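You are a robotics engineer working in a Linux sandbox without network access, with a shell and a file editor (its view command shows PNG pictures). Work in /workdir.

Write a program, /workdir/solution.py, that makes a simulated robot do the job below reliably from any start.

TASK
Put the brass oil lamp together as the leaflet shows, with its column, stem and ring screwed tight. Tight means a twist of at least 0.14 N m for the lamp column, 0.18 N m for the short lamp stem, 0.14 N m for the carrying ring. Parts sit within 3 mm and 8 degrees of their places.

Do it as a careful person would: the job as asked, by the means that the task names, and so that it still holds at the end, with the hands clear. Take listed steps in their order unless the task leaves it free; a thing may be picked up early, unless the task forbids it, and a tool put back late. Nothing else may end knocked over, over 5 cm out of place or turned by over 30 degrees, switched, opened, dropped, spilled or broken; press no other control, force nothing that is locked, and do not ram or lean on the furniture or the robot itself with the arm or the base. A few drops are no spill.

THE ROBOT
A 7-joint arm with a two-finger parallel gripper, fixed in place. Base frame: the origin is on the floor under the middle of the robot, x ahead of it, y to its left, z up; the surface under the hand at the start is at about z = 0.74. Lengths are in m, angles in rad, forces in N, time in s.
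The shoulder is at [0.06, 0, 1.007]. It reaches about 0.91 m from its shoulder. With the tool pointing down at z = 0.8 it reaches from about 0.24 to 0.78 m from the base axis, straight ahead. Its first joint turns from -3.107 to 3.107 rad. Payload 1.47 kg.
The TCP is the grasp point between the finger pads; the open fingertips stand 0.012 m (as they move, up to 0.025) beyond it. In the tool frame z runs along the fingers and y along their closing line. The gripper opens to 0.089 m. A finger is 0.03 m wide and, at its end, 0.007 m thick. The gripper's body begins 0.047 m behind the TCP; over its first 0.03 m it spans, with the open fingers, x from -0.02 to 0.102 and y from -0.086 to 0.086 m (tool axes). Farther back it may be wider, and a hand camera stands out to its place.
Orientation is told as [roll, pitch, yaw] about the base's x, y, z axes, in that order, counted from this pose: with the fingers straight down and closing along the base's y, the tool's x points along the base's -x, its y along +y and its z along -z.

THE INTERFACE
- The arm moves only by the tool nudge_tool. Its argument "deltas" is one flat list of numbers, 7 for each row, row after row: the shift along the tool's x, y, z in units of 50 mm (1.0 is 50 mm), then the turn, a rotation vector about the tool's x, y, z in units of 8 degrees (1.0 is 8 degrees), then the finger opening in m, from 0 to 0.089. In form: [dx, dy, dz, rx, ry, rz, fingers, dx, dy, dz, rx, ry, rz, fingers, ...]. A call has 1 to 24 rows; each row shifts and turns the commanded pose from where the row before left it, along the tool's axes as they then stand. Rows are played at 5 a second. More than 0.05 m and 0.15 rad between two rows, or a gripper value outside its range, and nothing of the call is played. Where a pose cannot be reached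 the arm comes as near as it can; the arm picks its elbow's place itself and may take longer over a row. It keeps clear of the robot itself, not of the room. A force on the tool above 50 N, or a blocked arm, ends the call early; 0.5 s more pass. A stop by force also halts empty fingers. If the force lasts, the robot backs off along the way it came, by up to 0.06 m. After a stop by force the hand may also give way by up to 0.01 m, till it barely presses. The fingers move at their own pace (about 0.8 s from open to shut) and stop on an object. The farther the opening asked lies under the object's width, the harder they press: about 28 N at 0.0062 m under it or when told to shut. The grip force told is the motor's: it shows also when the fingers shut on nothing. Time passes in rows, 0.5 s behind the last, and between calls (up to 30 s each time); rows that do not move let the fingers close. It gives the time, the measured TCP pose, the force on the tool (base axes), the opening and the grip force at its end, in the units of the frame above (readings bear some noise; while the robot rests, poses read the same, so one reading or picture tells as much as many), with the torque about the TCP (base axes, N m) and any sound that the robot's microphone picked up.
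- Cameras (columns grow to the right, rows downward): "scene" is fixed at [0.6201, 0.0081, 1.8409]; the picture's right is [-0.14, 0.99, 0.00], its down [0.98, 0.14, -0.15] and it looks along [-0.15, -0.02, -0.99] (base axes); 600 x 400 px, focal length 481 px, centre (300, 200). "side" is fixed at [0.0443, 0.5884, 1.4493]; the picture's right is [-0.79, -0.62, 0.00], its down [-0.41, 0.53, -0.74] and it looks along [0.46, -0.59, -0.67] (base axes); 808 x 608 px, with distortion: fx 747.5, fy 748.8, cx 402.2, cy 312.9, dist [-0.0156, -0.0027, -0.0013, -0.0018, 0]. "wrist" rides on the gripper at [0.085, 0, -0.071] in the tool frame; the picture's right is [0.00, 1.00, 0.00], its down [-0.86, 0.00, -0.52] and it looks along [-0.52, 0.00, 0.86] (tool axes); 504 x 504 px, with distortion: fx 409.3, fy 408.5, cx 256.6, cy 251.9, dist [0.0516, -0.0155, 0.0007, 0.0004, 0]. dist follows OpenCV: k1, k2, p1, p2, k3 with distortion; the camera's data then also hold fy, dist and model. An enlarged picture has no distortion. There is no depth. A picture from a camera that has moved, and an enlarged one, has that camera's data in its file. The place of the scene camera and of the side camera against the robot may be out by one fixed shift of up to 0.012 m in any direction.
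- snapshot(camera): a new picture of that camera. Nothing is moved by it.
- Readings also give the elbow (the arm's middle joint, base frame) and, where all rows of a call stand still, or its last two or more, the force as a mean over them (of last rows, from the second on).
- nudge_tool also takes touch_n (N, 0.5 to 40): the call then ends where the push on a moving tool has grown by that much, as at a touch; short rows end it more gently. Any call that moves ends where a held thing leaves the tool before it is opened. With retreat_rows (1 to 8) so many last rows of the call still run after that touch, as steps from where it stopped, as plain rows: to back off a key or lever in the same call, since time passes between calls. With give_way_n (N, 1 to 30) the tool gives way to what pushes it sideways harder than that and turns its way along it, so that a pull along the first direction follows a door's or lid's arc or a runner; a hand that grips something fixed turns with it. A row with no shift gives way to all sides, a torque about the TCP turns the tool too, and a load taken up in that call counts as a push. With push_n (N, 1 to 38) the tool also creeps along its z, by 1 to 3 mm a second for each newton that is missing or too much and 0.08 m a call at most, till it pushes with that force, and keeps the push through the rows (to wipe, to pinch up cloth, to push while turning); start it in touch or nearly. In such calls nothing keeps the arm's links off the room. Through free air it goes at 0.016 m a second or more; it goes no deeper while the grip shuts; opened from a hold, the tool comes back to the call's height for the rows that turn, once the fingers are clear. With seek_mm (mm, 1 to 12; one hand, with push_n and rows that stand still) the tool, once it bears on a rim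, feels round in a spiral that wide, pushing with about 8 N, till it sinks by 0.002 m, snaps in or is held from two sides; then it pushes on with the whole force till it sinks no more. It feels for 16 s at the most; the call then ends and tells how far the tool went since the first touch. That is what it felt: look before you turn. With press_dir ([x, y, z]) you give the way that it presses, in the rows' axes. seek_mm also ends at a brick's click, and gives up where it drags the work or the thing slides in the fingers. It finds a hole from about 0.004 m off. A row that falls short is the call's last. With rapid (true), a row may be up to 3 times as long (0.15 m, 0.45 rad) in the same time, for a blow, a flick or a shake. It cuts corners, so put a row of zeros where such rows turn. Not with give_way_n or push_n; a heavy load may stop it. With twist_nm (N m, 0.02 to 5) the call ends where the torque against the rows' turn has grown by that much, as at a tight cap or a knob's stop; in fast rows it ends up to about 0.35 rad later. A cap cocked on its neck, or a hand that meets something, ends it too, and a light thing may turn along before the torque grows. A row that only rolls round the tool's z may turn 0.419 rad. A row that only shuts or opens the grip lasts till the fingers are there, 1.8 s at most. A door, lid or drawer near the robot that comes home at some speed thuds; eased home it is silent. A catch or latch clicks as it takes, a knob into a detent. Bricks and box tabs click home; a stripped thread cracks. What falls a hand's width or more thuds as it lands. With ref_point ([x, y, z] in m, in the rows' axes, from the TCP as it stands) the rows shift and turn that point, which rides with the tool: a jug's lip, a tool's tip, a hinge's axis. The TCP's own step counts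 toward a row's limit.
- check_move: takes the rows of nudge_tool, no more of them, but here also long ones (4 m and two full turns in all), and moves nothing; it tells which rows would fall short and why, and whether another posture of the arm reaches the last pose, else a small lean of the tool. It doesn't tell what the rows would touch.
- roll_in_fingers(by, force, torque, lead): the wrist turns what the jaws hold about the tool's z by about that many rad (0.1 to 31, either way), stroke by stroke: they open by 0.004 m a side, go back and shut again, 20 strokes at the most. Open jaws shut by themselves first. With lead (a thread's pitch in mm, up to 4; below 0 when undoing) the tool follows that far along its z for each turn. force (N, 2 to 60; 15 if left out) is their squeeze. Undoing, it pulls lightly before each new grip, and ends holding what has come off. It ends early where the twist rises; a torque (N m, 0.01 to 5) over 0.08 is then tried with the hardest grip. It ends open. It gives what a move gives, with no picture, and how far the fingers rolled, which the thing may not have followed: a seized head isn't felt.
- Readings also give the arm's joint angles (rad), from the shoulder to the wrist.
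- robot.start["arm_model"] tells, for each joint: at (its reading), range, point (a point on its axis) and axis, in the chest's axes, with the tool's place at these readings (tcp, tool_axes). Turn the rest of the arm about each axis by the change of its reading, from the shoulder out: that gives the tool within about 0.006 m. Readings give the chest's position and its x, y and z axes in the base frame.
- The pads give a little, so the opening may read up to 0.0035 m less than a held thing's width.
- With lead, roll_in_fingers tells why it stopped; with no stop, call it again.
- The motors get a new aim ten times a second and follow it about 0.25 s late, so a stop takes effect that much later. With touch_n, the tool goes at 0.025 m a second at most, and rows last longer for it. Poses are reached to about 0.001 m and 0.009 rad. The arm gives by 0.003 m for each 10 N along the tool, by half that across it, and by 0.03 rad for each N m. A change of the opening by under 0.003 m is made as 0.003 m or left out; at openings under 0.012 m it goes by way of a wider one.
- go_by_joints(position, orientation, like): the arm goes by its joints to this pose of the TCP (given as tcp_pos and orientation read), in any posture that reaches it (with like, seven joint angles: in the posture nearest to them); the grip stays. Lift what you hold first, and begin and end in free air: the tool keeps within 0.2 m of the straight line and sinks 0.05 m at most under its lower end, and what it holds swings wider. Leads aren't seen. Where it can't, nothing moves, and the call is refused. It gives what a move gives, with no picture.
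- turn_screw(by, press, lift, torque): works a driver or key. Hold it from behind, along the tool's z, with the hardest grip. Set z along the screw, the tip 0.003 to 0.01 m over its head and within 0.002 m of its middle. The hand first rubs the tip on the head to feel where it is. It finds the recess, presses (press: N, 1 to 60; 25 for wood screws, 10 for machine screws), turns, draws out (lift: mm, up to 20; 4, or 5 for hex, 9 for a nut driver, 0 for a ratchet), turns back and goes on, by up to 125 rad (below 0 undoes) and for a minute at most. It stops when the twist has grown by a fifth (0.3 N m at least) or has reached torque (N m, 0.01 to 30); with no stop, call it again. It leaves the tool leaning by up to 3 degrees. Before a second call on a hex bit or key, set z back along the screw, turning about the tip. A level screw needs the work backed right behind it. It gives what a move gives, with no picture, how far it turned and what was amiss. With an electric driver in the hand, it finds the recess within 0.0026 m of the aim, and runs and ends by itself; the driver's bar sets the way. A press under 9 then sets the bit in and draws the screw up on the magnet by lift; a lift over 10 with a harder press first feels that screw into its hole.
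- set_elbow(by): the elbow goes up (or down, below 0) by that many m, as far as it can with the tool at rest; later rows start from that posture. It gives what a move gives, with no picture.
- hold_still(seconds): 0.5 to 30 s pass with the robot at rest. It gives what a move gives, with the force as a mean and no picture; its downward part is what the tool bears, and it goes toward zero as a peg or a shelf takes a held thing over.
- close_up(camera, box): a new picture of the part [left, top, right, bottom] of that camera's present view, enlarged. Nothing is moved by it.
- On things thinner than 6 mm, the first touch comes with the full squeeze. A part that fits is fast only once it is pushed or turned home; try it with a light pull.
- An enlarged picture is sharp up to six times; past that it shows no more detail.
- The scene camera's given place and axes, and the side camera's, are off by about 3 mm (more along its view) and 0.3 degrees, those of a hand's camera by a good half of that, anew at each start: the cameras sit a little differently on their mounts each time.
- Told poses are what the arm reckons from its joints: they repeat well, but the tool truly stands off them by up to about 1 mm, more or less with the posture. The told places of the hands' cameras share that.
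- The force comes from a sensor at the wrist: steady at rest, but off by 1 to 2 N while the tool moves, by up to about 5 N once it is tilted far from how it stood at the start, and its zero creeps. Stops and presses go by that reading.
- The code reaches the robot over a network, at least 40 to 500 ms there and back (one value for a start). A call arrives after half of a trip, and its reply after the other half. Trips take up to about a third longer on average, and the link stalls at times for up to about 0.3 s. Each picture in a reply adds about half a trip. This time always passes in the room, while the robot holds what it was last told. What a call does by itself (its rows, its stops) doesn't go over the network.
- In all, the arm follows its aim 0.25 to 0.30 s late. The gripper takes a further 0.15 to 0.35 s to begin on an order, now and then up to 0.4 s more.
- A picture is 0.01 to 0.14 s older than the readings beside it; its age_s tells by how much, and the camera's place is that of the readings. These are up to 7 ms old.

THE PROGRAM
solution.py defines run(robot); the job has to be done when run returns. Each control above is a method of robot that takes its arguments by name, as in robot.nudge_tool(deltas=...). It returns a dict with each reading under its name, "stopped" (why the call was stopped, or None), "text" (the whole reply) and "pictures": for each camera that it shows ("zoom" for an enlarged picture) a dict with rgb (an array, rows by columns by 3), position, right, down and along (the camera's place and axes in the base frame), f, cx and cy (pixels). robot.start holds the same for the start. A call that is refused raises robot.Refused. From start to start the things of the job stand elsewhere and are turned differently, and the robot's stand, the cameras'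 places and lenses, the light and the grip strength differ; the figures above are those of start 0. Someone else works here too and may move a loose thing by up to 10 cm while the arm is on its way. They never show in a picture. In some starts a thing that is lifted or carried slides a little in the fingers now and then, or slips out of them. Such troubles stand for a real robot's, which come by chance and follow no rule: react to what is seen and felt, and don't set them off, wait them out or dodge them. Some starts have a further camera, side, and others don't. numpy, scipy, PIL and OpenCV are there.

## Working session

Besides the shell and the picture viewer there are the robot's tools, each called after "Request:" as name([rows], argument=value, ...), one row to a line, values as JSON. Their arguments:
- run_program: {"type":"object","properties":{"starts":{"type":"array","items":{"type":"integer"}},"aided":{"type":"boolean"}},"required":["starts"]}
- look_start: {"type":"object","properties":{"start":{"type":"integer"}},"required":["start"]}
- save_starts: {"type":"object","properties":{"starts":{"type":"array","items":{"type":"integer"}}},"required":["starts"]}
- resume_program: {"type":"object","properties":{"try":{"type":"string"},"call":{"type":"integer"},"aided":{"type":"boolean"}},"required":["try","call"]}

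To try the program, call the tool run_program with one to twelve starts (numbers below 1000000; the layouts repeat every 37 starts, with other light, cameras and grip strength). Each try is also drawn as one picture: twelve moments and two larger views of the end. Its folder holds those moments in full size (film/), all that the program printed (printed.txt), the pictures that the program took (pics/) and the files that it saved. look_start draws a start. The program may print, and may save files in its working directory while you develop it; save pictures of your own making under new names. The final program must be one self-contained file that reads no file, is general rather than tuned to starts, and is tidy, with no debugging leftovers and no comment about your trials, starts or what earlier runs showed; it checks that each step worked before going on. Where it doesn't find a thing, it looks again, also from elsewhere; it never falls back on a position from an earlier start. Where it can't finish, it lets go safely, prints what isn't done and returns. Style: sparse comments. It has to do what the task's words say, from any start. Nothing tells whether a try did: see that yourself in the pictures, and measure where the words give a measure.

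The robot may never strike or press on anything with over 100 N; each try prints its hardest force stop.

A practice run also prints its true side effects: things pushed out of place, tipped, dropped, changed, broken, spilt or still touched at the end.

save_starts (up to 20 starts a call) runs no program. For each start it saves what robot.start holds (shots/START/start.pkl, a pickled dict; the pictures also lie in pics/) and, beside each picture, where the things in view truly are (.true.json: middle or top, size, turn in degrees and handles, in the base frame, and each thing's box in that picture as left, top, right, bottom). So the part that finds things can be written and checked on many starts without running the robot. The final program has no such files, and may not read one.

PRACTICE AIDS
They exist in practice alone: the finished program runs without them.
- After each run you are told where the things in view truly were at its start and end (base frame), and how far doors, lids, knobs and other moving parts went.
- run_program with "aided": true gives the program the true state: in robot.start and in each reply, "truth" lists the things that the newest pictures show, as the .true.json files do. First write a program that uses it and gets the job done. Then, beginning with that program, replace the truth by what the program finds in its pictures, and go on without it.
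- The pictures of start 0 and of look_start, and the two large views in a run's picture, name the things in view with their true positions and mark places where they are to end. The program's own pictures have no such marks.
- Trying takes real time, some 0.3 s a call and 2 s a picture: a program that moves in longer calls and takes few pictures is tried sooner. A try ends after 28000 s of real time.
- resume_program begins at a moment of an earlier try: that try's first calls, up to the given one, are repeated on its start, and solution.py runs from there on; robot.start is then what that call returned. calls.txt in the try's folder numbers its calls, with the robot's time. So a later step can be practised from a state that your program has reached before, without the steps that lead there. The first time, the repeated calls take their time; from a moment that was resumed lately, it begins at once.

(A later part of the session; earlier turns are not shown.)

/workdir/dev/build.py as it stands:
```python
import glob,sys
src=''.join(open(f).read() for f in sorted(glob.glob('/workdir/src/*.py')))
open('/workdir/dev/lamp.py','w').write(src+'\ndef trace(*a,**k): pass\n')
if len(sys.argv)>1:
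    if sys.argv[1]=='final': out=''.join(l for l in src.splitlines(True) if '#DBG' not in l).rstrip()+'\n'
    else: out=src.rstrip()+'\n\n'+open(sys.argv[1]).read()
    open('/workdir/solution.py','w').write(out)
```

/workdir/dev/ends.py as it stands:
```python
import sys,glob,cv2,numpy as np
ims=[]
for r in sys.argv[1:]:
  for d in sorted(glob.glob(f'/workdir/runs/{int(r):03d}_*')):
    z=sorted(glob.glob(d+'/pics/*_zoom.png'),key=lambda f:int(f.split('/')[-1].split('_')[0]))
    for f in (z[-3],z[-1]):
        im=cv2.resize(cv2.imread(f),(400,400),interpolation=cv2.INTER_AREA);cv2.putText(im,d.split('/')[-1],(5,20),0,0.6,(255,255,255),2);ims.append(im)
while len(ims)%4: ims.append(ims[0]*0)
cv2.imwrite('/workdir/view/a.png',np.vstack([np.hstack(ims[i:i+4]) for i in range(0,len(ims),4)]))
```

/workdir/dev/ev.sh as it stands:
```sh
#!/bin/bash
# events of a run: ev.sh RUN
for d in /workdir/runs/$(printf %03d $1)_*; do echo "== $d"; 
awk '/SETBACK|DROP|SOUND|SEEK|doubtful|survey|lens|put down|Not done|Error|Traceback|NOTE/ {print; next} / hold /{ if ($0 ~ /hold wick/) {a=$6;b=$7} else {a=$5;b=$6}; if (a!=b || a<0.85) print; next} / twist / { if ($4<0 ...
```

```bash
cd /workdir && bash dev/ev.sh 73 | grep -av "twist\|NOTE table\|NOTE posture\|lens\|NOTE refused\|NOTE tipped" | cut -c1-170; grep -a "PROBE" runs/073*/trace.txt | head; python3 dev/ends.py 73
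```

```text
== /workdir/runs/073_start112
 12.6 c17 survey; missing [] #1
 55.4 c37 doubtful [('stem', 0.52, array([0.55 , -0.577, 0.754])), ('stem', 0.74, array([0.554, -0.571, 0.766]))] #3
 55.4 c38 NOTE vet stem [0.555 -0.571 0.767] 2.778 2.778 
 103.6 c61 SEEK 7.931 0.1021 [-6.307 1.955 0.102] None 
 174.7 c98 NOTE tight column True 0.189 -0.01 [0.12 0.14 0.16 0.18 0.2 0.22 0.24] 
 257.4 c156 SEEK 20.19 0.1947 [-0.614 -0.781 0.195] stopped in row 2: it sank and bears again, or is held from two sides; the commanded pose is now the measured one 
 366.4 c225 NOTE tight stem True 0.243 -0.01 [0.13 0.15 0.17 0.19 0.19 0.22 0.23 0.22 0.27 0.33] 
 402.2 c247 put down ring [0.422 -0.402 0.748] 
 440.5 c275 SEEK 8.048 -0.4303 [-0.907 0.17 -0.43] stopped in row 2: it sank and bears again, or is held from two sides; the commanded pose is now the measured one 
 534.1 c325 NOTE tight ring True 0.243 -0.01 [0.15 0.16 0.18 0.19 0.19 0.19 0.24 0.28 0.32] 
 800.9 c530 NOTE inspect [] 
== /workdir/runs/073_start116
 11.7 c17 survey; missing [] #1
 48.0 c35 NOTE room [0.558 0.336 0.752] 0.02141 wick holder [0.529 0.29 0.759] 
 66.5 c49 put down wick holder [0.505 0.18 0.759] 
 92.8 c67 put down foot [0.558 0.336 0.762] 
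 206.6 c136 NOTE tight column True 0.189 -0.01 [0.14 0.12 0.09 0.1 0.19 0.21 0.22] 
 309.6 c215 SOUND -1.581]
 309.6 c215 DROP time_s: 309.6
 309.6 c215 SETBACK the stem slipped out of the fingers 
 321.3 c227 survey; missing [] #34
 423.8 c284 NOTE tight stem True 0.243 0 [0.29 0.34] 
 553.7 c365 NOTE tight ring True 0.243 0 [0.15 0.16 0.17 0.18 0.19 0.19 0.19 0.22 0.29 0.33] 
 681.6 c471 put down wick holder [0.411 0.391 0.759] 
 809.8 c574 NOTE inspect [] 
== /workdir/runs/073_start123
 14.6 c17 survey; missing ['wick holder'] #1
 26.9 c21 doubtful [] #2
 60.0 c36 doubtful [] #4
 60.0 c37 NOTE vet ring [0.54 -0.521 0.749] inf inf 
 68.5 c38 NOTE ways [[-0.038, 0.041, 0.129, 0.0], [-0.043, 0.024, 0.133, 0.0], [-0.045, 0.064, 0.136, 0.0], [-0.051, 0.081, 0.126, 0.0]] 
 70.6 c39 NOTE drag ring [0.537 -0.537 0.762] [0.041 0.129 0.] 20.11 
 86.4 c45 doubtful [('ring', 0.13, array([0.581, -0.393, 0.749])), ('ring', 0.95, array([0.578, -0.447, 0.75]))] #6
 188.5 c99 NOTE tight column True 0.189 0 [0.21 0.24] 
 199.3 c107 doubtful [('wick holder', 0.84, array([0.479, 0.161, 0.758]))] #14
 330.8 c185 SEEK 6.315 -1.068 [-0.272 0.392 -1.068] None 
 414.0 c224 NOTE tight stem True 0.243 0 [0.18 0.2 0.21 0.23 0.22 0.24 0.3 0.35] 
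 548.4 c302 NOTE tight ring True 0.243 0 [0.15 0.17 0.18 0.19 0.22 0.23 0.23 0.23 0.43] 
 829.4 c499 NOTE inspect [] 
== /workdir/runs/073_start86
 12.3 c17 survey; missing [] #1
 52.4 c37 NOTE vet ring [0.542 -0.52 0.749] inf inf 
 59.2 c38 NOTE ways [[-0.039, 0.041, 0.129, 0.0], [-0.042, 0.024, 0.133, 0.0], [-0.044, 0.064, 0.136, 0.0], [-0.052, 0.081, 0.126, 0.0]] 
 61.0 c39 NOTE drag ring [0.538 -0.536 0.762] [0.041 0.129 0.] 20.11 
 76.2 c45 doubtful [('ring', 0.0, array([0.583, -0.391, 0.749]))] #4
 76.2 c45 SETBACK the column cannot be made out 
 86.0 c56 survey; missing [] #5
 191.3 c115 NOTE tight column True 0.189 0.01 [0.17 0.2 0.22 0.24] 
 303.6 c201 SEEK 9.091 0.7483 [0.142 1.35 0.748] stopped in row 2: it sank and bears again, or is held from two sides; the commanded pose is now the measured one 
 373.9 c238 NOTE tight stem True 0.243 0.01 [0.17 0.19 0.22 0.25 0.29 0.35] 
 496.6 c318 NOTE tight ring True 0.243 0.01 [0.12 0.13 0.16 0.18 0.18 0.18 0.2 0.23 0.28 0.27 0.33] 
 725.6 c516 NOTE inspect [] 
== /workdir/runs/073_start96
 13.1 c17 survey; missing [] #1
 56.5 c37 NOTE vet ring [0.491 -0.503 0.756] 5.087 5.087 
 164.5 c97 NOTE tight column True 0.189 0.01 [0.04 0.05 0.13 0.14 0.17 0.19 0.21 0.23] 
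 188.9 c115 hold font 0.6034 0.9235 [0.672 0.09 -0.071] [2.522 -0.673 8.038] 0.0167 #13
 212.4 c127 SEEK 53.2 -1.37 [-0.016 -0.317 -1.37] stopped in row 2: it sank and bears again, or is held from two sides; the commanded pose is now the measured one 
 262.2 c155 SEEK 18.92 -0.08008 [0.431 -0.001 -0.08] None 
 374.8 c230 NOTE tight stem True 0.243 0 [0.1 0.14 0.15 0.12 0.09 0.11 0.16 0.19 0.22 0.22 0.23 0.26 0.28 0.29] 
 421.7 c260 DROP time_s: 421.7
 421.7 c260 SETBACK the ring slipped out of the fingers 
 430.8 c271 survey; missing [] #38
 578.0 c354 NOTE tight ring True 0.243 0 [0.11 0.13 0.14 0.16 0.17 0.2 0.19 0.2 0.2 0.21 0.24 0.26 0.32] 
 849.9 c564 NOTE inspect [] 
== /workdir/runs/073_start97
 16.0 c17 survey; missing ['wick holder'] #1
 31.4 c22 doubtful [('wick holder', 0.86, array([0.574, 0.31 , 0.758]))] #2
 64.5 c38 NOTE vet ring [0.908 0.063 0.748] inf inf 
 69.0 c39 NOTE ways [[-0.095, -0.078, -0.071, 0.0], [-0.099, -0.068, -0.08, 0.0], [-0.099, -0.045, -0.095, 0.0], [-0.1, -0.057, -0.088, 0.0]] 
 71.5 c40 NOTE drag ring [0.903 0.048 0.762] [-0.078 -0.071 0.] 55.81 
 86.8 c48 NOTE vet ring [0.84 -0.005 0.749] 4.622 4.622 
 203.8 c108 NOTE tight column True 0.189 -0.01 [0.16 0.19 0.19 0.22] 
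 294.1 c165 SEEK 19.93 -0.1664 [0.238 0.177 -0.166] stopped in row 2: it sank and bears again, or is held from two sides; the commanded pose is now the measured one 
 415.2 c233 NOTE tight stem True 0.243 -0.01 [0.14 0.15 0.18 0.19 0.21 0.21 0.21 0.23 0.31] 
 447.9 c252 SETBACK the fingers missed the ring 
 449.9 c254 doubtful [('ring', 0.16, array([0.84 , -0.004, 0.748])), ('ring', 0.9, array([0.825, 0.015, 0.75]))] #36
 479.2 c269 put down ring [0.416 0.299 0.748] 
 518.4 c294 SEEK 8.744 -0.02095 [-1.554 -0.126 -0.021] stopped in row 2: it sank and bears again, or is held from two sides; the commanded pose is now the measured one 
 625.2 c345 NOTE tight ring True 0.243 -0.02 [0.14 0.15 0.17 0.17 0.19 0.18 0.18 0.26 0.27 0.34] 
 917.4 c548 NOTE inspect [] 
runs/073_start112/trace.txt: 724.6 c472 PROBE [0. 1. 0.] 
runs/073_start123/trace.txt: 718.1 c420 PROBE [0. 1. 0.] 
runs/073_start123/trace.txt: 722.9 c423 PROBE [-0.866  0.5    0.   ] 
runs/073_start86/trace.txt: 665.6 c467 PROBE [0. 1. 0.] 
runs/073_start96/trace.txt: 609.1 c380 PROBE [0. 1. 0.] 
runs/073_start96/trace.txt: 650.7 c413 PROBE [0. 1. 0.] 
runs/073_start96/trace.txt: 655.1 c416 PROBE [-0.866  0.5    0.   ] 
runs/073_start96/trace.txt: 691.6 c446 PROBE [0. 1. 0.] 
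runs/073_start96/trace.txt: 695.8 c449 PROBE [-0.866  0.5    0.   ] 
```

View /workdir/view/a.png

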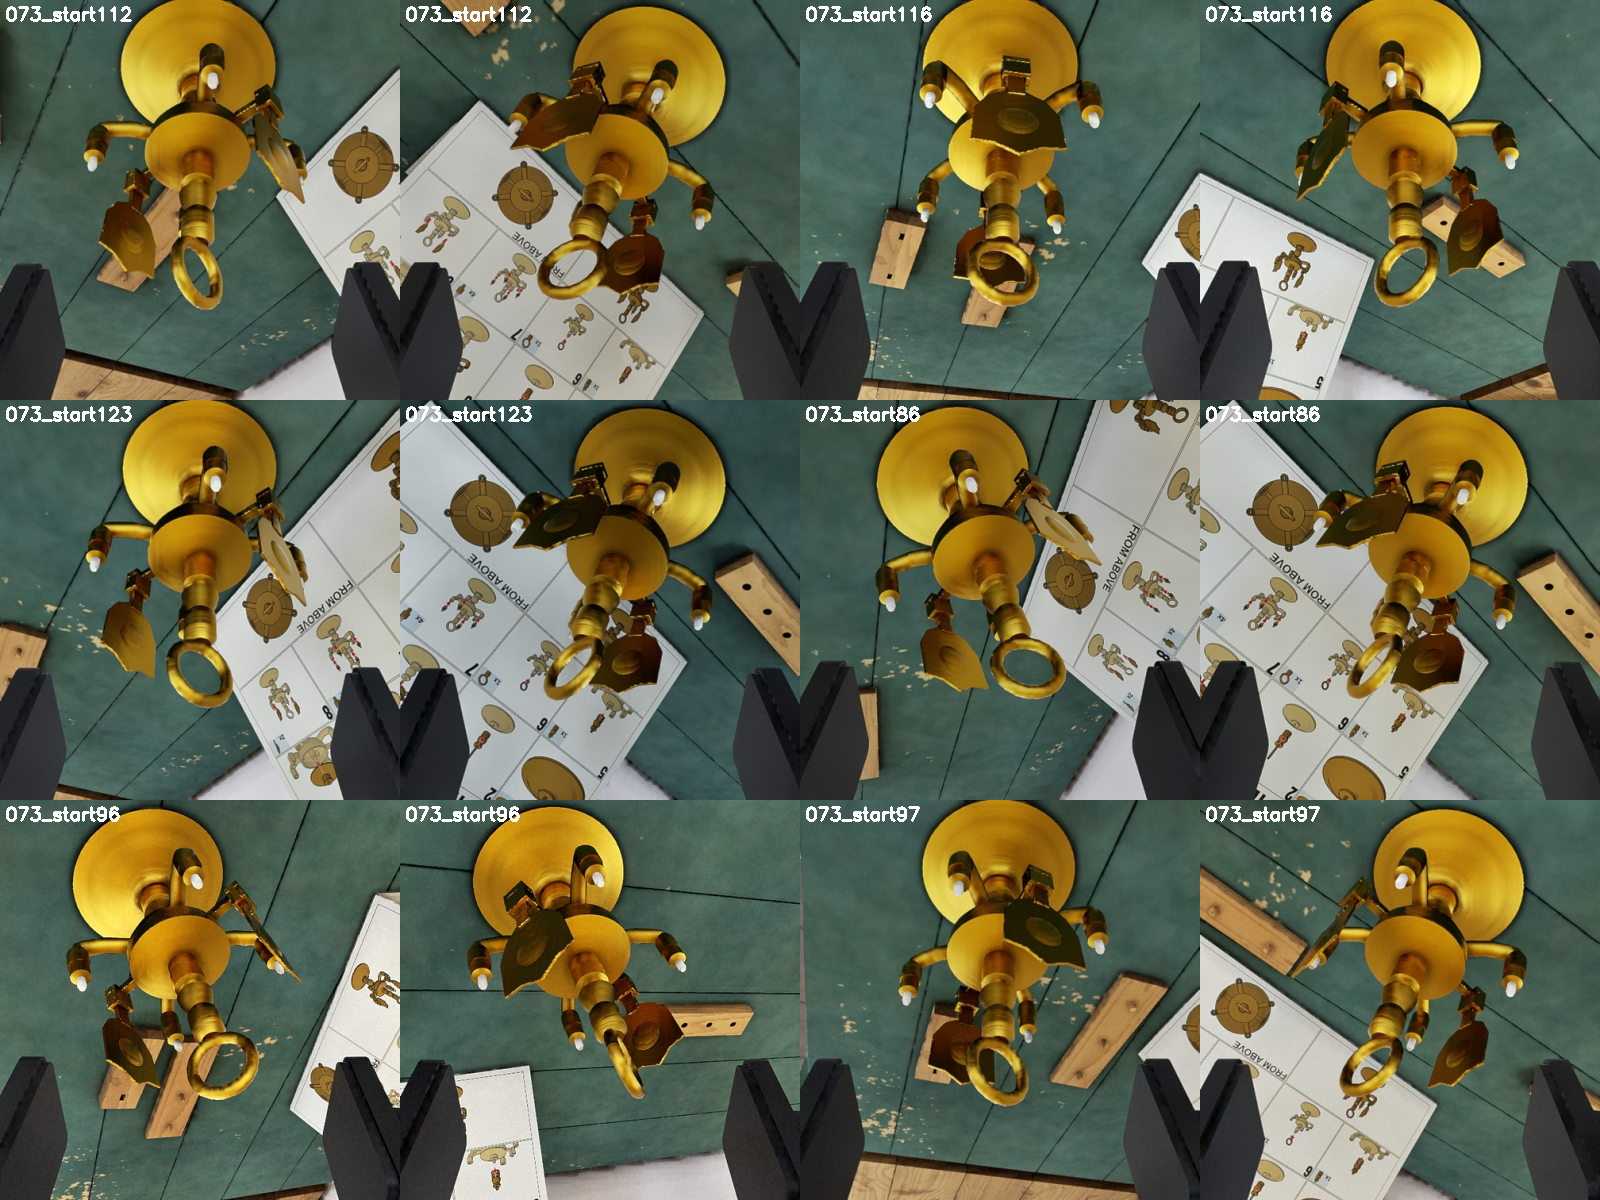

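```bash
cd /workdir && ls runs/073_start116 runs/073_start116/film | head -50; ls runs/073_start116/pics | grep -a "scene.png" | head -20; cat dev/ends.py
```

```text
runs/073_start116:
calls.txt
dbg
film
film.png
pics
printed.txt
solution.py
state_0.pkl
state_139.pkl
state_143.pkl
state_155.pkl
state_169.pkl
state_174.pkl
state_185.pkl
state_199.pkl
state_202.pkl
state_214.pkl
state_215.pkl
state_241.pkl
state_255.pkl
state_287.pkl
state_290.pkl
state_303.pkl
state_317.pkl
state_368.pkl
state_371.pkl
state_385.pkl
state_398.pkl
state_401.pkl
state_412.pkl
state_426.pkl
state_429.pkl
state_440.pkl
state_452.pkl
state_455.pkl
state_46.pkl
state_467.pkl
state_474.pkl
state_485.pkl
state_499.pkl
state_502.pkl
state_513.pkl
state_52.pkl
state_529.pkl
state_532.pkl
state_543.pkl
state_565.pkl
state_568.pkl
state_64.pkl
000_scene.png
import sys,glob,cv2,numpy as np
ims=[]
for r in sys.argv[1:]:
  for d in sorted(glob.glob(f'/workdir/runs/{int(r):03d}_*')):
    z=sorted(glob.glob(d+'/pics/*_zoom.png'),key=lambda f:int(f.split('/')[-1].split('_')[0]))
    for f in (z[-3],z[-1]):
        im=cv2.resize(cv2.imread(f),(400,400),interpolation=cv2.INTER_AREA);cv2.putText(im,d.split('/')[-1],(5,20),0,0.6,(255,255,255),2);ims.append(im)
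while len(ims)%4: ims.append(ims[0]*0)
cv2.imwrite('/workdir/view/a.png',np.vstack([np.hstack(ims[i:i+4]) for i in range(0,len(ims),4)]))
```

```bash
cd /workdir && ls runs/073_start116/film; python3 -c "
import cv2,glob
for f in sorted(glob.glob('runs/073_start116/film/*.png'))[:16]: print(f, cv2.imread(f).shape)"
```

```text
00_0s.png
01_42s.png
02_67s.png
03_101s.png
04_143s.png
05_203s.png
06_252s.png
07_350s.png
08_485s.png
09_631s.png
10_703s.png
11_810s.png
runs/073_start116/film/00_0s.png (400, 640, 3)
runs/073_start116/film/01_42s.png (400, 640, 3)
runs/073_start116/film/02_67s.png (400, 640, 3)
runs/073_start116/film/03_101s.png (400, 640, 3)
runs/073_start116/film/04_143s.png (400, 640, 3)
runs/073_start116/film/05_203s.png (400, 640, 3)
runs/073_start116/film/06_252s.png (400, 640, 3)
runs/073_start116/film/07_350s.png (400, 640, 3)
runs/073_start116/film/08_485s.png (400, 640, 3)
runs/073_start116/film/09_631s.png (400, 640, 3)
runs/073_start116/film/10_703s.png (400, 640, 3)
runs/073_start116/film/11_810s.png (400, 640, 3)
```

View /workdir/runs/073_start123/film.png

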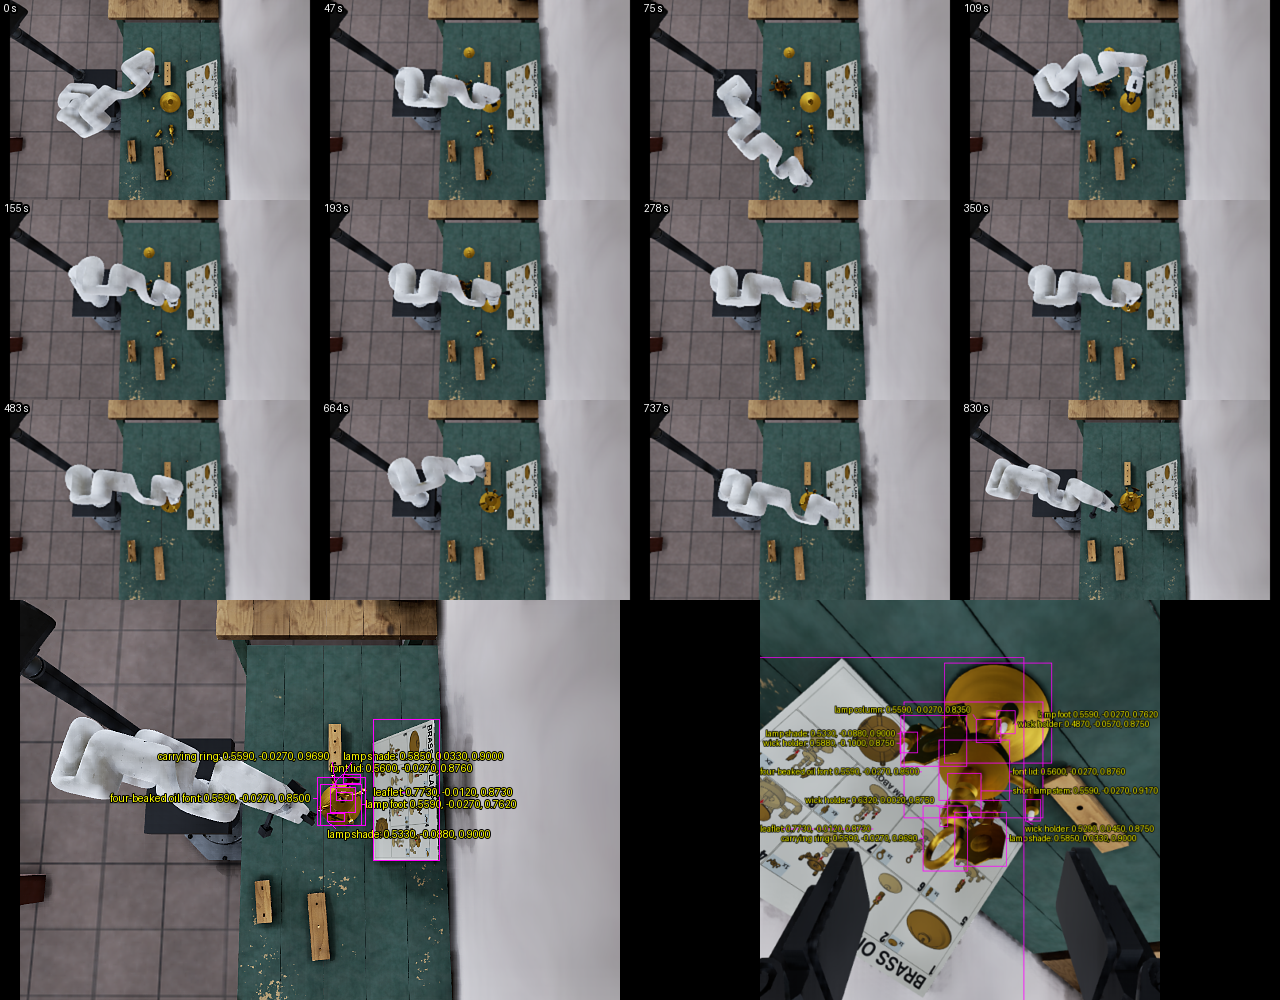

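```bash
cd /workdir && cat > dev/boards.py <<'EOF'
import sys,glob,cv2,numpy as np
ims=[]
for r in sys.argv[1:]:
  for d in sorted(glob.glob(f'/workdir/runs/{int(r):03d}_*')):
    z=sorted(glob.glob(d+'/film/*.png'))
    a,b=[cv2.imread(f)[:, 160:500] for f in (z[0],z[-1])]
    a=(255*(a/255.)**0.8).astype(np.uint8); b=(255*(b/255.)**0.8).astype(np.uint8)
    im=np.hstack([a,b,cv2.addWeighted(a,.5,b,.5,0)]); cv2.putText(im,d.split('/')[-1],(5,20),0,0.6,(0,255,255),2); ims.append(im)
while len(ims)%2: ims.append(ims[0]*0)
cv2.imwrite('/workdir/view/b.png',np.vstack([np.hstack(ims[i:i+2]) for i in range(0,len(ims),2)]))
EOF
python3 dev/boards.py 73
```

```text
(no output)
```

View /workdir/view/b.png

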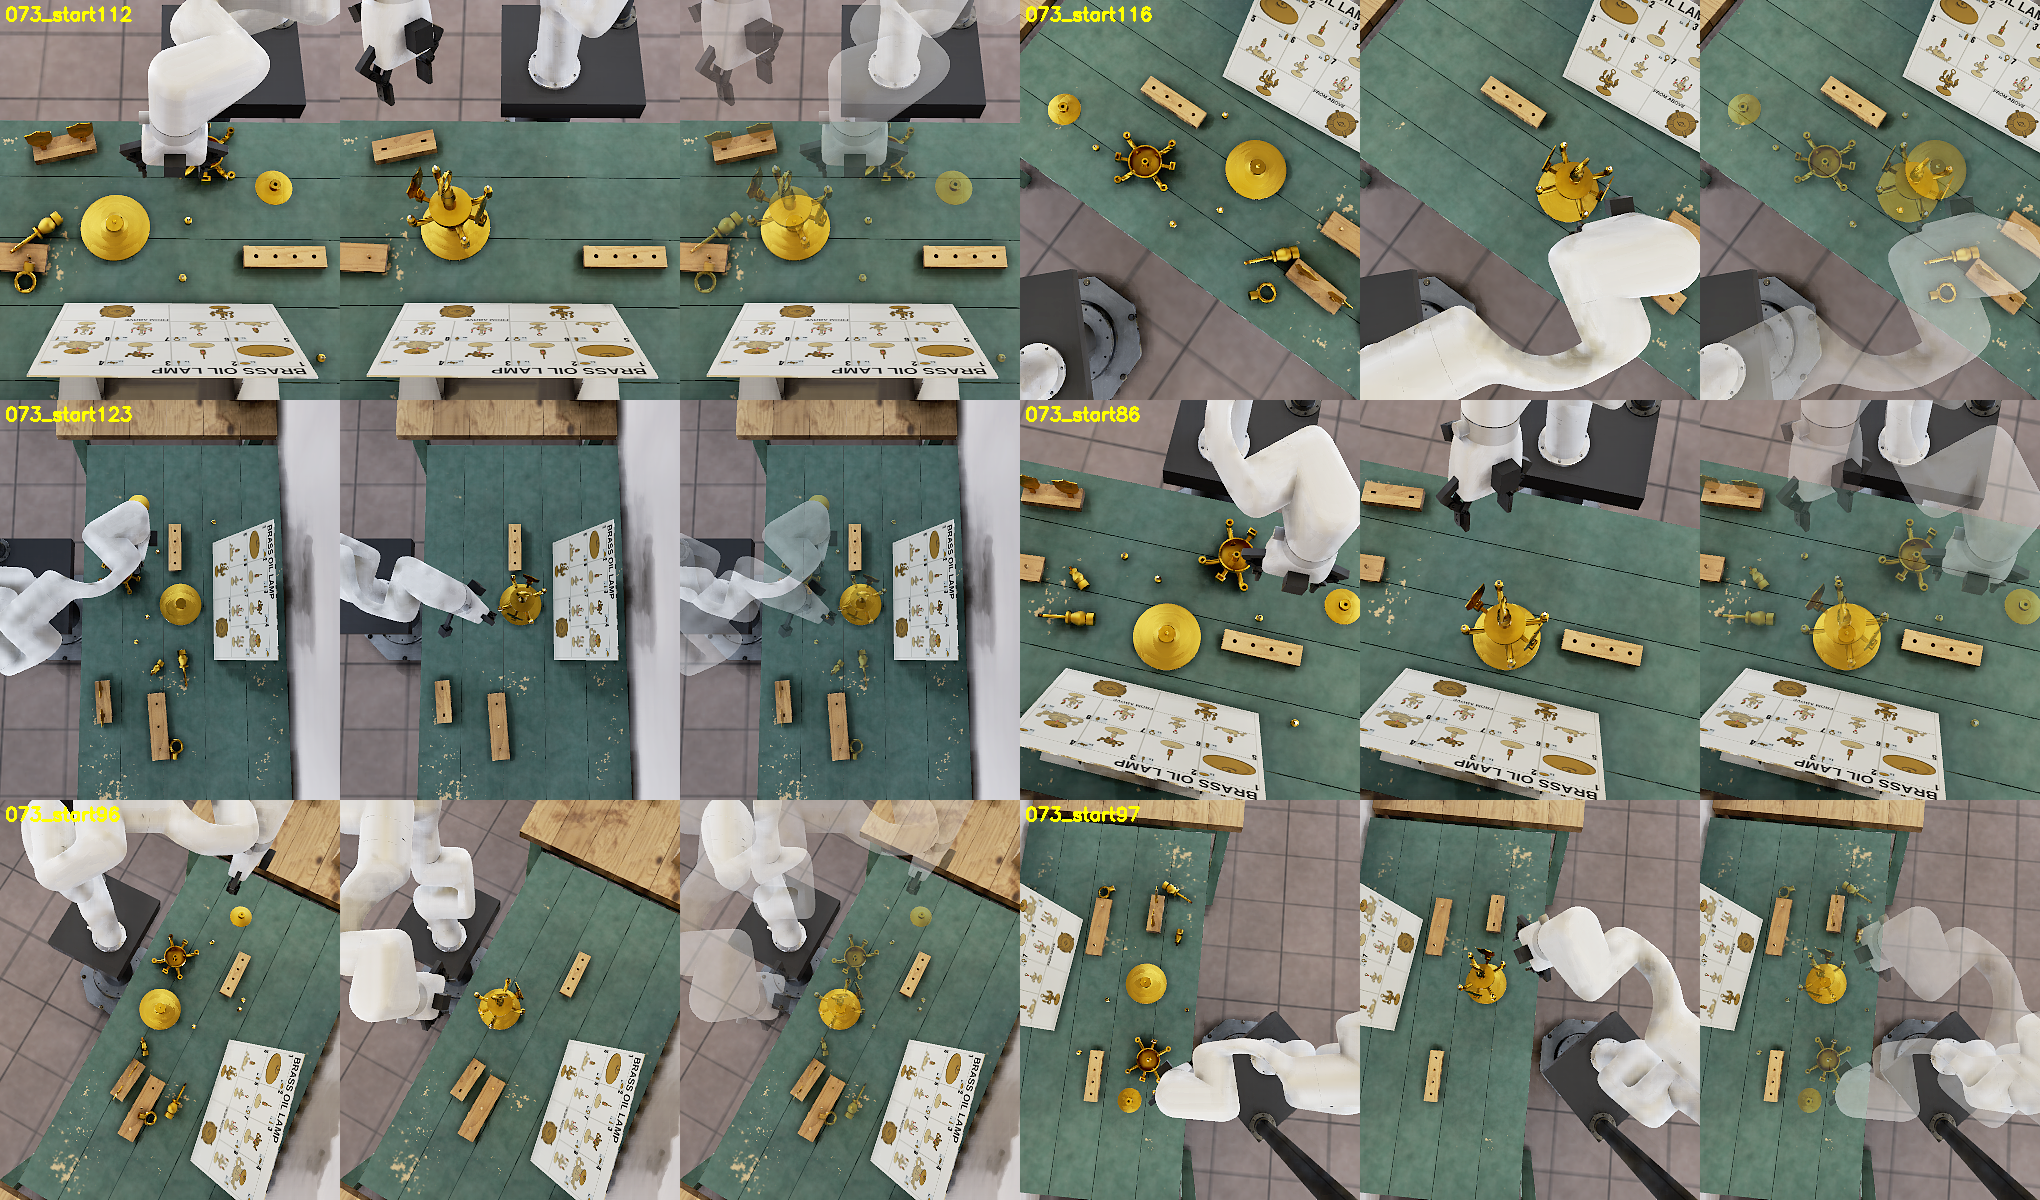

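```bash
cd /workdir && python3 dev/build.py final && python3 -m py_compile solution.py && wc solution.py && grep -n -i "trace\|DBG\|pickle\|open(\|truth\|imwrite\|aided\|print(" solution.py; awk 'length>120' solution.py; grep -n "#" solution.py; python3 - <<'EOF'
import ast,re,collections
src=open('/workdir/solution.py').read(); t=ast.parse(src)
words=collections.Counter(re.findall(r'[A-Za-z_]\w*',src))
for n in ast.walk(t):
    if isinstance(n,(ast.FunctionDef,ast.ClassDef)) and words[n.name]<2: print('unused def',n.name)
    if isinstance(n,(ast.Import,ast.ImportFrom)):
        for a in n.names:
            if words[(a.asname or a.name).split('.')[0]]<2: print('unused import',a.name)
for n in t.body:
    if isinstance(n,ast.Assign):
        for x in ast.walk(n.targets[0]):
            if isinstance(x,ast.Name) and words[x.id]<2: print('unused const',x.id)
for f in ast.walk(t):
    if isinstance(f,ast.FunctionDef):
        st={x.id for x in ast.walk(f) if isinstance(x,ast.Name) and isinstance(x.ctx,ast.Store)}|{a.arg for a in f.args.args}
        ld={x.id for x in ast.walk(f) if isinstance(x,ast.Name) and isinstance(x.ctx,ast.Load)}
        u=st-ld-{'_','self'}
        if u: print('unused local',f.name,u)
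at_s={x.attr for x in ast.walk(t) if isinstance(x,ast.Attribute) and isinstance(x.ctx,ast.Store)}
at_l={x.attr for x in ast.walk(t) if isinstance(x,ast.Attribute) and isinstance(x.ctx,ast.Load)}
print('unused attrs',at_s-at_l)
import builtins,symtable
top=symtable.symtable(src,'s','exec'); defined={s.get_name() for s in top.get_symbols() if s.is_assigned() or s.is_imported() or s.is_namespace()}|set(dir(builtins))
def walk(tb):
    for s in tb.get_symbols():
        if s.is_global() and s.get_name() not in defined: print('undefined',tb.get_name(),s.get_name())
    for c in tb.get_children(): walk(c)
walk(top)
EOF
```

```text
  2101  12838 103060 solution.py
1553:                    print(f'Setback: {setback}.')
1983:            print(f'The {thing.kind} is tight at {twists[-1]:.2f} N m.')
2101:        print(f'Not done: {", ".join(job.to_do()) or "the last look"}; {reason}.')
27:# ---------------------------------------------------------------- poses
93:# ---------------------------------------------------------------- shapes
223:    s.points[(reach > 8.1 * MM) & (reach < 36 * MM) & (s.points[:, 2] > 24 * MM), 2] = 24 * MM  # room in the bowl
309:# ---------------------------------------------------------------- the hand's shape
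350:# ---------------------------------------------------------------- pictures
428:# ---------------------------------------------------------------- fitting edges
521:# ---------------------------------------------------------------- finding things
674:# ---------------------------------------------------------------- kinematics and clearance
676:# Balls round the arm: the joint they are measured from, the two joint axes they lie along, and how far (mm).
784:        corners[:32, 2] += 2.2 * MM  # the fingers may come that much nearer to the table
794:# ---------------------------------------------------------------- moving
1051:# ---------------------------------------------------------------- choosing grasps
1053:# For each part: the middle of a grip (its y is the closing line), its width, its number of turns about z, its price.
1068:# Where on the pad the middle of the grip lies: across it, and behind the tip.
1210:# ---------------------------------------------------------------- knowing where things are
1497:# ---------------------------------------------------------------- the job
1501:# For each screwed part: the twist asked for, and the width and the fingertips' height at which it is turned.
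1503:# For each part on the lamp's axis: its height above the table, and how far it slides over the part below.
1626:    # ------------------------------------------------------------ taking and putting down
1833:    # ------------------------------------------------------------ fitting parts
1957:    # ------------------------------------------------------------ screwing
2028:    # ------------------------------------------------------------ checking
unused def run
unused local calibrate {'score'}
unused attrs set()
```

```bash
cd /workdir && grep -v "#DBG" src/d_arm.py
```

```text
# ---------------------------------------------------------------- kinematics and clearance

# Balls round the arm: the joint they are measured from, the two joint axes they lie along, and how far (mm).
BALL = 0.05
LINK_BALLS = [(3, [3, 2], [(-50, 0), (0, 0), (40, 0), (30, -50), (0, -100)]),
              (3, [3, 4], [(-50, 50), (-40, 100), (-20, 150)]),
              (4, [3, 4], [(-35, -290), (0, -250), (0, -210), (0, -170)]),
              (4, [5, 4], [(0, -130), (0, -85), (0, -45), (-35, -90), (-45, -50), (-45, -5), (-10, 0), (22, 0)]),
              (6, [5, 6], [(5, -55), (8, -90)])]


class Chain:
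    """The arm's kinematics, for many postures at once."""

    def __init__(self, start):
        model, chest = start['arm_model'], np.array(start['chest position'])
        self.rest, self.pivots, self.axes = np.array(model['at']), chest + model['point'], unit(model['axis'])
        self.low, self.high = (np.array(model['range']) + [0.12, -0.12]).T
        self.tool = pose(Rotation.from_matrix(np.transpose(model['tool_axes'])).as_matrix(), chest + model['tcp'])
        self.cross = np.array([np.cross(np.eye(3), axis) for axis in self.axes])
        self.shoulder = self.pivots[0]

    def forward(self, Q):
        Q = np.atleast_2d(Q) - self.rest
        R, t = np.eye(3), np.zeros((len(Q), 3))
        axes, pivots = np.empty((2, len(Q), 7, 3))
        for i, K in enumerate(self.cross):
            axes[:, i], pivots[:, i] = R @ self.axes[i], R @ self.pivots[i] + t
            R = R @ (np.eye(3) + np.sin(Q[:, i, None, None]) * K + (1 - np.cos(Q[:, i, None, None])) * (K @ K))
            t = pivots[:, i] - R @ self.pivots[i]
        T = np.tile(np.eye(4), (len(Q), 1, 1))
        T[:, :3, :3], T[:, :3, 3] = R @ self.tool[:3, :3], R @ self.tool[:3, 3] + t
        return T, axes, pivots

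    def solve(self, goals, Q, steps=30):
        """Postures near Q for these poses, and which of them get there."""
        goals, Q = np.asarray(goals), np.array(Q, float)
        error, live = np.ones(len(Q)), np.arange(len(Q))
        for _ in range(steps):
            T, axes, pivots = self.forward(Q[live])
            miss = np.c_[goals[live, :3, 3] - T[:, :3, 3],
                         0.3 * rotvec(goals[live, :3, :3] @ T[:, :3, :3].transpose(0, 2, 1))]
            error[live] = np.linalg.norm(miss, axis=1)
            free = np.where((Q[live] <= self.low) | (Q[live] >= self.high), 0.2, 1.0)
            J = np.concatenate([np.cross(axes, T[:, None, :3, 3] - pivots), 0.3 * axes], 2) * free[..., None]
            d = (J @ np.linalg.solve(J.transpose(0, 2, 1) @ J + 4e-4 * np.eye(6), miss[..., None]))[..., 0] * free
            Q[live] = np.clip(Q[live] + d / np.maximum(1, abs(d).max(1, keepdims=True) / 0.45), self.low, self.high)
            live = live[error[live] > 0.3 * MM]
            if not len(live):
                break
        return Q, error < 1.0 * MM

    def strain(self, Q):
        stretched, folded = np.maximum(1.0 - Q[:, 3], 0), np.maximum(Q[:, 3] - 2.55, 0)
        limits = np.maximum(0.3 - np.minimum(Q - self.low, self.high - Q), 0).sum(1)
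        bent_back = 1 - ramp(Q[:, 5], 0, 0.45)
        return 0.7 * abs(Q[:, 2]) + 0.25 * abs(Q[:, 4]) + 4 * stretched + 3 * folded + 4 * limits + bent_back

    def near_enough(self, goals):
        out = goals[:, :3, 3] - 0.247 * goals[:, :3, 2] - self.shoulder
        along = (out * goals[:, :3, 2]).sum(1)
        return np.hypot(along, np.sqrt(np.maximum((out * out).sum(1) - along ** 2, 0)) - 0.076) < 0.645

    def postures(self, goals):
        """The easiest posture for each pose and its cost, which is infinite out of reach."""
        goals = np.asarray(goals)
        best, cost = np.zeros((len(goals), 7)), np.full(len(goals), np.inf)
        near = np.flatnonzero(self.near_enough(goals))
        if len(near):
            seeds = np.array([(0, 0.3, 0, 1.8, q5, q6, 0) for q5, q6 in ((0, 1.2), (1.3, 1.2), (-1.3, 1.2), (0, -0.6))])
            wanted, Q = np.repeat(goals[near], len(seeds), 0), np.tile(seeds, (len(near), 1))
            Q[:, 0] = heading((wanted[:, :3, 3] - 0.2 * wanted[:, :3, 2] - self.shoulder).T)
            gap = self.forward(Q)[0][:, :3, :3].transpose(0, 2, 1) @ wanted[:, :3, :3]
            Q[:, 6] = np.arctan2(gap[:, 1, 0] - gap[:, 0, 1], gap[:, 0, 0] + gap[:, 1, 1])
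            Q, reached = self.solve(wanted, Q)
            costs = np.where(reached & (Q[:, 3] > 0.55), self.strain(Q), np.inf).reshape(len(near), -1)
            best[near] = Q.reshape(len(near), -1, 7)[np.arange(len(near)), costs.argmin(1)]
            cost[near] = costs.min(1)
        return best, cost

    def links(self, Q):
        """Centres of the balls that cover the arm from the elbow to the wrist."""
        _, axes, pivots = self.forward(Q)
        balls = [pivots[:, at, None] + np.multiply(offsets, MM) @ axes[:, ways] for at, ways, offsets in LINK_BALLS]
        return np.concatenate(balls, 1)


def post(x, y, radius, top):
    return np.array([(x + radius * np.cos(a), y + radius * np.sin(a), z)
                     for a in circle(16) for z in np.arange(TABLE, top, 0.025)])


STAND = np.r_[post(0.06, 0, 0.08, 1.09), post(-0.10, 0.17, 0.028, 1.5)]


class Obstacles:
    """The table, the robot's own stand, these things, and the wall behind the leaflet."""

    def __init__(self, things):
        self.points = np.vstack([STAND] + [thing.points for thing in things])
        self.columns, self.tree = self.points.T.copy(), cKDTree(self.points)
        self.walls = [(t.T[:3, 0], max(0.88, t.T[:3, 0] @ t.T[:3, 3] + 0.17)) for t in things if t.kind == 'leaflet']

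    def room_gap(self, points):
        return min([points[:, 2].min() - TABLE] + [far - (points @ back).max() for back, far in self.walls])

    def hand_gap(self, T, boxes, limit=0.01):
        corners = apply(T, box_corners(boxes).reshape(-1, 3))
        inside = (self.columns > corners.min(0)[:, None] - limit) & (self.columns < corners.max(0)[:, None] + limit)
        near = apply(inverse(T), self.points[inside[0] & inside[1] & inside[2]])
        corners[:32, 2] += 2.2 * MM  # the fingers may come that much nearer to the table
        return min(self.room_gap(corners), box_distance(boxes, near, limit))

    def gap(self, points, limit=0.02):
        return min(limit, self.room_gap(points), self.tree.query(points, distance_upper_bound=limit)[0].min())

    def arm_gap(self, links):
        return self.gap(links.reshape(-1, 3), 0.15) - BALL


# ---------------------------------------------------------------- moving

OPEN = 0.089
ROOMY = 0.03
HAND_CAMERA = np.array([0.085, 0, -0.071])
SWIVELS = np.outer([-1.4, -0.7, 0.7, 1.4], [-0.6, 0, 1, 0, -0.5, 0, 0])


def tool_pose(reply):
    return pose(Rotation.from_euler('xyz', reply['orientation']).as_matrix(), reply['tcp_pos']) @ DOWN


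def camera_pose(shot):
    return frame(shot['along'], np.asarray(shot['right']), shot['position'])


class Arm:
    def __init__(self, robot, things):
        self.robot, self.things, self.cameras = robot, things, robot.start['pictures']
        self.reply, self.T = robot.start, tool_pose(robot.start)
        self.chain = Chain(robot.start)
        self.opening = min(self.width, OPEN)
        self.held, self.hold, self.held_width = None, None, 0.0
        told = camera_pose(self.cameras['wrist'])
        self.mount = pose((inverse(self.T) @ told)[:3, :3], HAND_CAMERA)
        self.offsets = [told[:3, 3] - apply(self.T, HAND_CAMERA)]
        self.lens = np.eye(4)
        self.shunned = []

    @property
    def q(self):
        return np.array(self.reply['joint angles'])

    @property
    def width(self):
        return self.reply['grip_width']

    def note(self, reply):
        self.reply, self.T = reply, tool_pose(reply)
        if self.held:
            self.held.T = self.T @ self.hold
            if self.width < self.held_width - 6 * MM or 'left the' in (reply['stopped'] or ''):
                kind = self.held.kind
                self.things.remove(self.held)
                self.held = None
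                raise Setback(f'the {kind} slipped out of the fingers')
        return reply['stopped']

    def obstacles(self, *left_out):
        return Obstacles([t for t in self.things if t is not self.held and t not in left_out])

    def play(self, rows, **options):
        """Plays rows (shift in m, turn in rad); gives why they were stopped, if they were."""
        rows = [[*np.divide(row[:3], 0.05), *np.divide(row[3:], 8 * DEG), self.opening] for row in rows]
        for part in np.array_split(np.array(rows), (len(rows) + 23) // 24):
            stopped = self.note(self.robot.nudge_tool(deltas=part.ravel().tolist(), **options))
            if stopped:
                return stopped
        return None

    def move(self, goal, step=0.02, rest=1, **options):
        start = self.T
        way, spin = goal[:3, 3] - start[:3, 3], rotvec(inverse(start) @ goal)
        n = int(max(np.linalg.norm(way) / step, np.linalg.norm(spin) / 0.1)) + 1
        rows = [np.r_[way @ (start @ turn(spin * i / n))[:3, :3], spin] / n for i in range(n)]
        return self.play(rows + [np.zeros(6)] * rest, **options)

    def slide(self, way, **options):
        return self.move(shift(way) @ self.T, **options)

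    def fingers(self, opening):
        self.opening = float(np.clip(opening, 0, OPEN))
        self.play([np.zeros(6)] * 2)

    def spread(self, opening):
        """Sets the empty fingers to this opening, unless they would come near something here."""
        if opening < self.width or self.obstacles().hand_gap(self.T, hand_boxes(opening)) > 8 * MM:
            self.fingers(opening)

    def gaps(self, Q, obstacles):
        """Yields the tool's place and the least clearance in each posture."""
        boxes = hand_boxes(self.width)
        load = apply(self.hold, self.held.shape.points[::3]) if self.held else None
        for T, links in zip(self.chain.forward(Q)[0], self.chain.links(Q)):
            gap = min(obstacles.hand_gap(T, boxes, ROOMY), obstacles.arm_gap(links))
            yield T[:3, 3], gap if load is None else min(gap, obstacles.gap(apply(T, load), ROOMY))

    def stages(self, a, b):
        coarse = self.chain.forward(np.linspace(a, b, 12))[0] @ np.array([[0, 0, 0.06, 1], [0.11, 0, -0.08, 1]]).T
        return np.linspace(a, b, int(np.linalg.norm(np.diff(coarse, axis=0), axis=1).sum(0).max() / 0.015) + 2)

    def route(self, goal):
        """Postures that lead to the goal: straight, over the top, or by a random search from both ends."""
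        obstacles, start, lift = self.obstacles(), self.q, -np.eye(7)[1]
        ends = list(self.gaps([start, goal], obstacles))

        def needed(place, room):
            return min(room, *(least - 2 * MM + 5 * room * np.linalg.norm(place - end) for end, least in ends))

        def free(*stops, room=ROOMY):
            return all(gap >= needed(place, room)
                       for a, b in zip(stops, stops[1:]) for place, gap in self.gaps(self.stages(a, b), obstacles))

        routes = [[]]
        for height in (0.12, 0.25, 0.45, 0.7):
            routes += [[(start + goal) / 2 + height * lift], [start + height * lift, goal + height * lift]]
        for vias in routes:
            if free(start, *vias, goal):
                return [*vias, goal]
        trees, rng = ([[start]], [[goal]]), np.random.default_rng(len(self.shunned))
        for i in range(1500):
            grown, other, room = trees[i % 2], trees[1 - i % 2], ROOMY * (1 - i / 2500)
            path = grown[int(len(grown) * rng.random() ** 2)]
            step = rng.normal(0, 1, 7) * [1, 1, 0.3, 1.5, 1, 1.5, 1.5] + lift
            q = np.clip(path[-1] + step * rng.choice([0.07, 0.15, 0.3]), self.chain.low, self.chain.high)
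            if len(path) < 4 and q[3] > 0.6 and free(path[-1], q, room=room):
                grown.append(path + [q])
                for branch in sorted(other, key=lambda branch: abs(branch[-1] - q).sum() + 0.5 * len(branch))[:2]:
                    if free(q, branch[-1], room=room):
                        stops = grown[-1] + branch[::-1]
                        return stops[::-1 if i % 2 else 1][1:]
        raise Setback('there is no free way for the arm')

    def swing(self, q, T=None, splits=2):
        """Goes by the joints, in stretches so short that the tool keeps near a straight line."""
        path = self.chain.forward(np.linspace(self.q, q, 15))[0][:, :3, 3]
        bow = np.linalg.norm(path - np.linspace(path[0], path[-1], 15), axis=1).max()
        if bow < 0.15 and path[:, 2].min() > min(path[0, 2], path[-1, 2]) - 0.035:
            goal = self.chain.forward(q)[0][0] if T is None else T
            angles = Rotation.from_matrix((goal @ DOWN)[:3, :3]).as_euler('xyz')
            try:
                reply = self.robot.go_by_joints(position=goal[:3, 3].tolist(), orientation=angles.tolist(),
                                                like=q.tolist())
                if self.note(reply):
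                    raise Setback(f'the arm was stopped on its way: {reply["stopped"]}')
                return
            except self.robot.Refused as refusal:
                if not splits:
                    raise Setback(f'the arm refused a move: {refusal}')
                splits -= 1
        self.swing((self.q + q) / 2, None, splits)
        self.swing(q, T, splits)

    def travel(self, q, T=None):
        self.shunned.append(q)
        for via in self.route(q)[:-1]:
            self.swing(via)
        self.swing(q, T)
        self.shunned.pop()

    def reachable(self, goals, costs, obstacles, margin=0.02, batch=120):
        """Yields cost, index and posture of the poses that the arm reaches with its links clear, the cheapest first."""
        goals, costs = np.asarray(goals), np.asarray(costs, float)
        order = [i for i in np.argsort(costs, kind='stable') if np.isfinite(costs[i])]
        order = np.array(order, int)[self.chain.near_enough(goals[order])]
        waiting = []

        def queue(chosen, Q, strain, swivelled):
            total = costs[chosen] + strain + 0.08 * abs(Q - self.q).sum(1)
            total += sum(1.5 * (abs(Q - q)[:, :6].max(1) < 0.4) for q in self.shunned)
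            waiting.extend((*entry, swivelled) for entry in zip(total, chosen, Q) if np.isfinite(entry[0]))
            waiting.sort(key=lambda entry: entry[0])

        for first in range(0, len(order), batch):
            chosen = order[first:first + batch]
            queue(chosen, *self.chain.postures(goals[chosen]), False)
            bound = costs[order[first + batch]] + 0.6 if first + batch < len(order) else np.inf
            while waiting and waiting[0][0] <= bound:
                cost, i, q, swivelled = waiting.pop(0)
                gap = obstacles.arm_gap(self.chain.links(q))
                if gap >= margin:
                    yield cost, i, q
                elif gap > -0.03 and not swivelled:
                    Q, reached = self.chain.solve([goals[i]] * len(SWIVELS), q + SWIVELS)
                    queue([i] * len(Q), Q, np.where(reached, self.chain.strain(Q) + 0.8, np.inf), True)

    def follows(self, q, goals, obstacles):
        """Whether the arm gets to all these poses from about this posture, with its links clear."""
        Q, reached = self.chain.solve(goals, [q] * len(goals), 15)
        return (reached.all() and Q[:, 3].min() > 0.5 and abs(Q - q).max() < 0.9
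                and obstacles.arm_gap(self.chain.links(Q)) > 0.012)

    def go_near(self, q, T):
        """Travels to a pose, in a posture like this one."""
        Q, reached = self.chain.solve([T], [q])
        if not reached[0]:
            raise Setback('a pose is out of reach')
        self.travel(Q[0], T)

    def go_to_one(self, goals, costs, margin=0.025, test=None):
        """Travels to the best of these poses that is free."""
        obstacles, tries = self.obstacles(), 0
        for _, i, q in self.reachable(goals, costs, obstacles, margin):
            if next(self.gaps([q], obstacles))[1] >= margin and (test is None or test(goals[i], q)):
                try:
                    self.travel(q, goals[i])
                    return i
                except Setback:
                    tries += 1
                    if tries > 4:
                        raise
        raise Setback('no free pose in reach')

    def shoot(self, camera, box):
        shot = self.robot.close_up(camera=camera, box=[int(v) for v in box])['pictures']['zoom']
        return Picture(shot['rgb'], camera_pose(shot), shot['f'], shot['cx'], shot['cy'])

    def picture(self, point=None, radius=None):
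        """A picture from the hand, enlarged to this radius round the point."""
        camera = self.cameras['wrist']
        size = min(camera['rgb'].shape[:2])
        corner, side = np.zeros(2), size
        if point is not None:
            v = apply(inverse(self.T @ self.mount), point)
            side = int(np.clip(2 * camera['f'] * radius / max(v[2], 0.05), size / 5, size))
            middle = [camera['cx'], camera['cy']] + camera['f'] * v[:2] / max(v[2], 0.05)
            corner = np.clip(middle - side / 2, 0, size - side).astype(int)
        pic = self.shoot('wrist', [*corner, *(corner + side)])
        self.offsets.append(pic.eye - apply(self.T, HAND_CAMERA))
        told = shift(-np.median(self.offsets, axis=0)) @ pic.C
        pic.C, self.T = told @ self.lens, told @ inverse(self.mount)
        if self.held:
            self.held.T, pic.cluttered = self.T @ self.hold, True
        boxes = hand_boxes(self.width + 1.5 * MM * bool(self.held))
        pic.blank(box_corners(boxes[:8]), self.T, int(0.008 * pic.f) + 1)
        return pic

    def scene_pictures(self):
        """The scene camera's view in four enlarged parts, with the arm left blank."""
        h, w = self.cameras['scene']['rgb'].shape[:2]
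        pics = [self.shoot('scene', np.r_[corner, corner + 1] * [w, h, w, h] / 2) for corner in BOX_CORNERS[:4, 1:]]
        for pic in pics:
            blank_arm(pic, self.chain, self.q, self.T)
        return pics

    def look(self, point, distance, sights=(-Z,), test=None):
        """Brings the hand's camera to look at a point, as nearly along one of these directions as it can."""
        goals, costs = [], []
        directions = [-Z] + [slanted(a, b) for a in np.array([15, 30, 45, 60]) * DEG for b in circle(12)]
        for direction, roll, nearer in itertools.product(directions, circle(12), (1.0, 0.8)):
            eye = frame(direction, level(roll), point - direction * distance * nearer)
            goals.append(eye @ inverse(self.mount))
            costs.append(2.5 * np.arccos(np.clip(np.max(sights @ direction), -1, 1)) + 3 * (1 - nearer))
        try:
            self.go_to_one(goals, costs, test=test)
        except Setback:
            self.go_to_one(goals, costs, margin=0.015)


def blank_arm(pic, chain, q, T):
    pivots = chain.forward(q)[2][0]
    joints = [pivots[0] - 0.27 * Z, pivots[0], pivots[2], pivots[3], pivots[4], apply(T, -0.25 * Z)]
    ball = unit([v for v in itertools.product((-1, 0, 1), repeat=3) if any(v)])
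    pic.blank([np.r_[a + r * ball, b + r * ball] for a, b, r in zip(joints, joints[1:], (0.08, 0.1, 0.1, 0.11, 0.08))])
    pic.blank(box_corners(hand_boxes(OPEN) + [-0.012, 0.012]), T)
```

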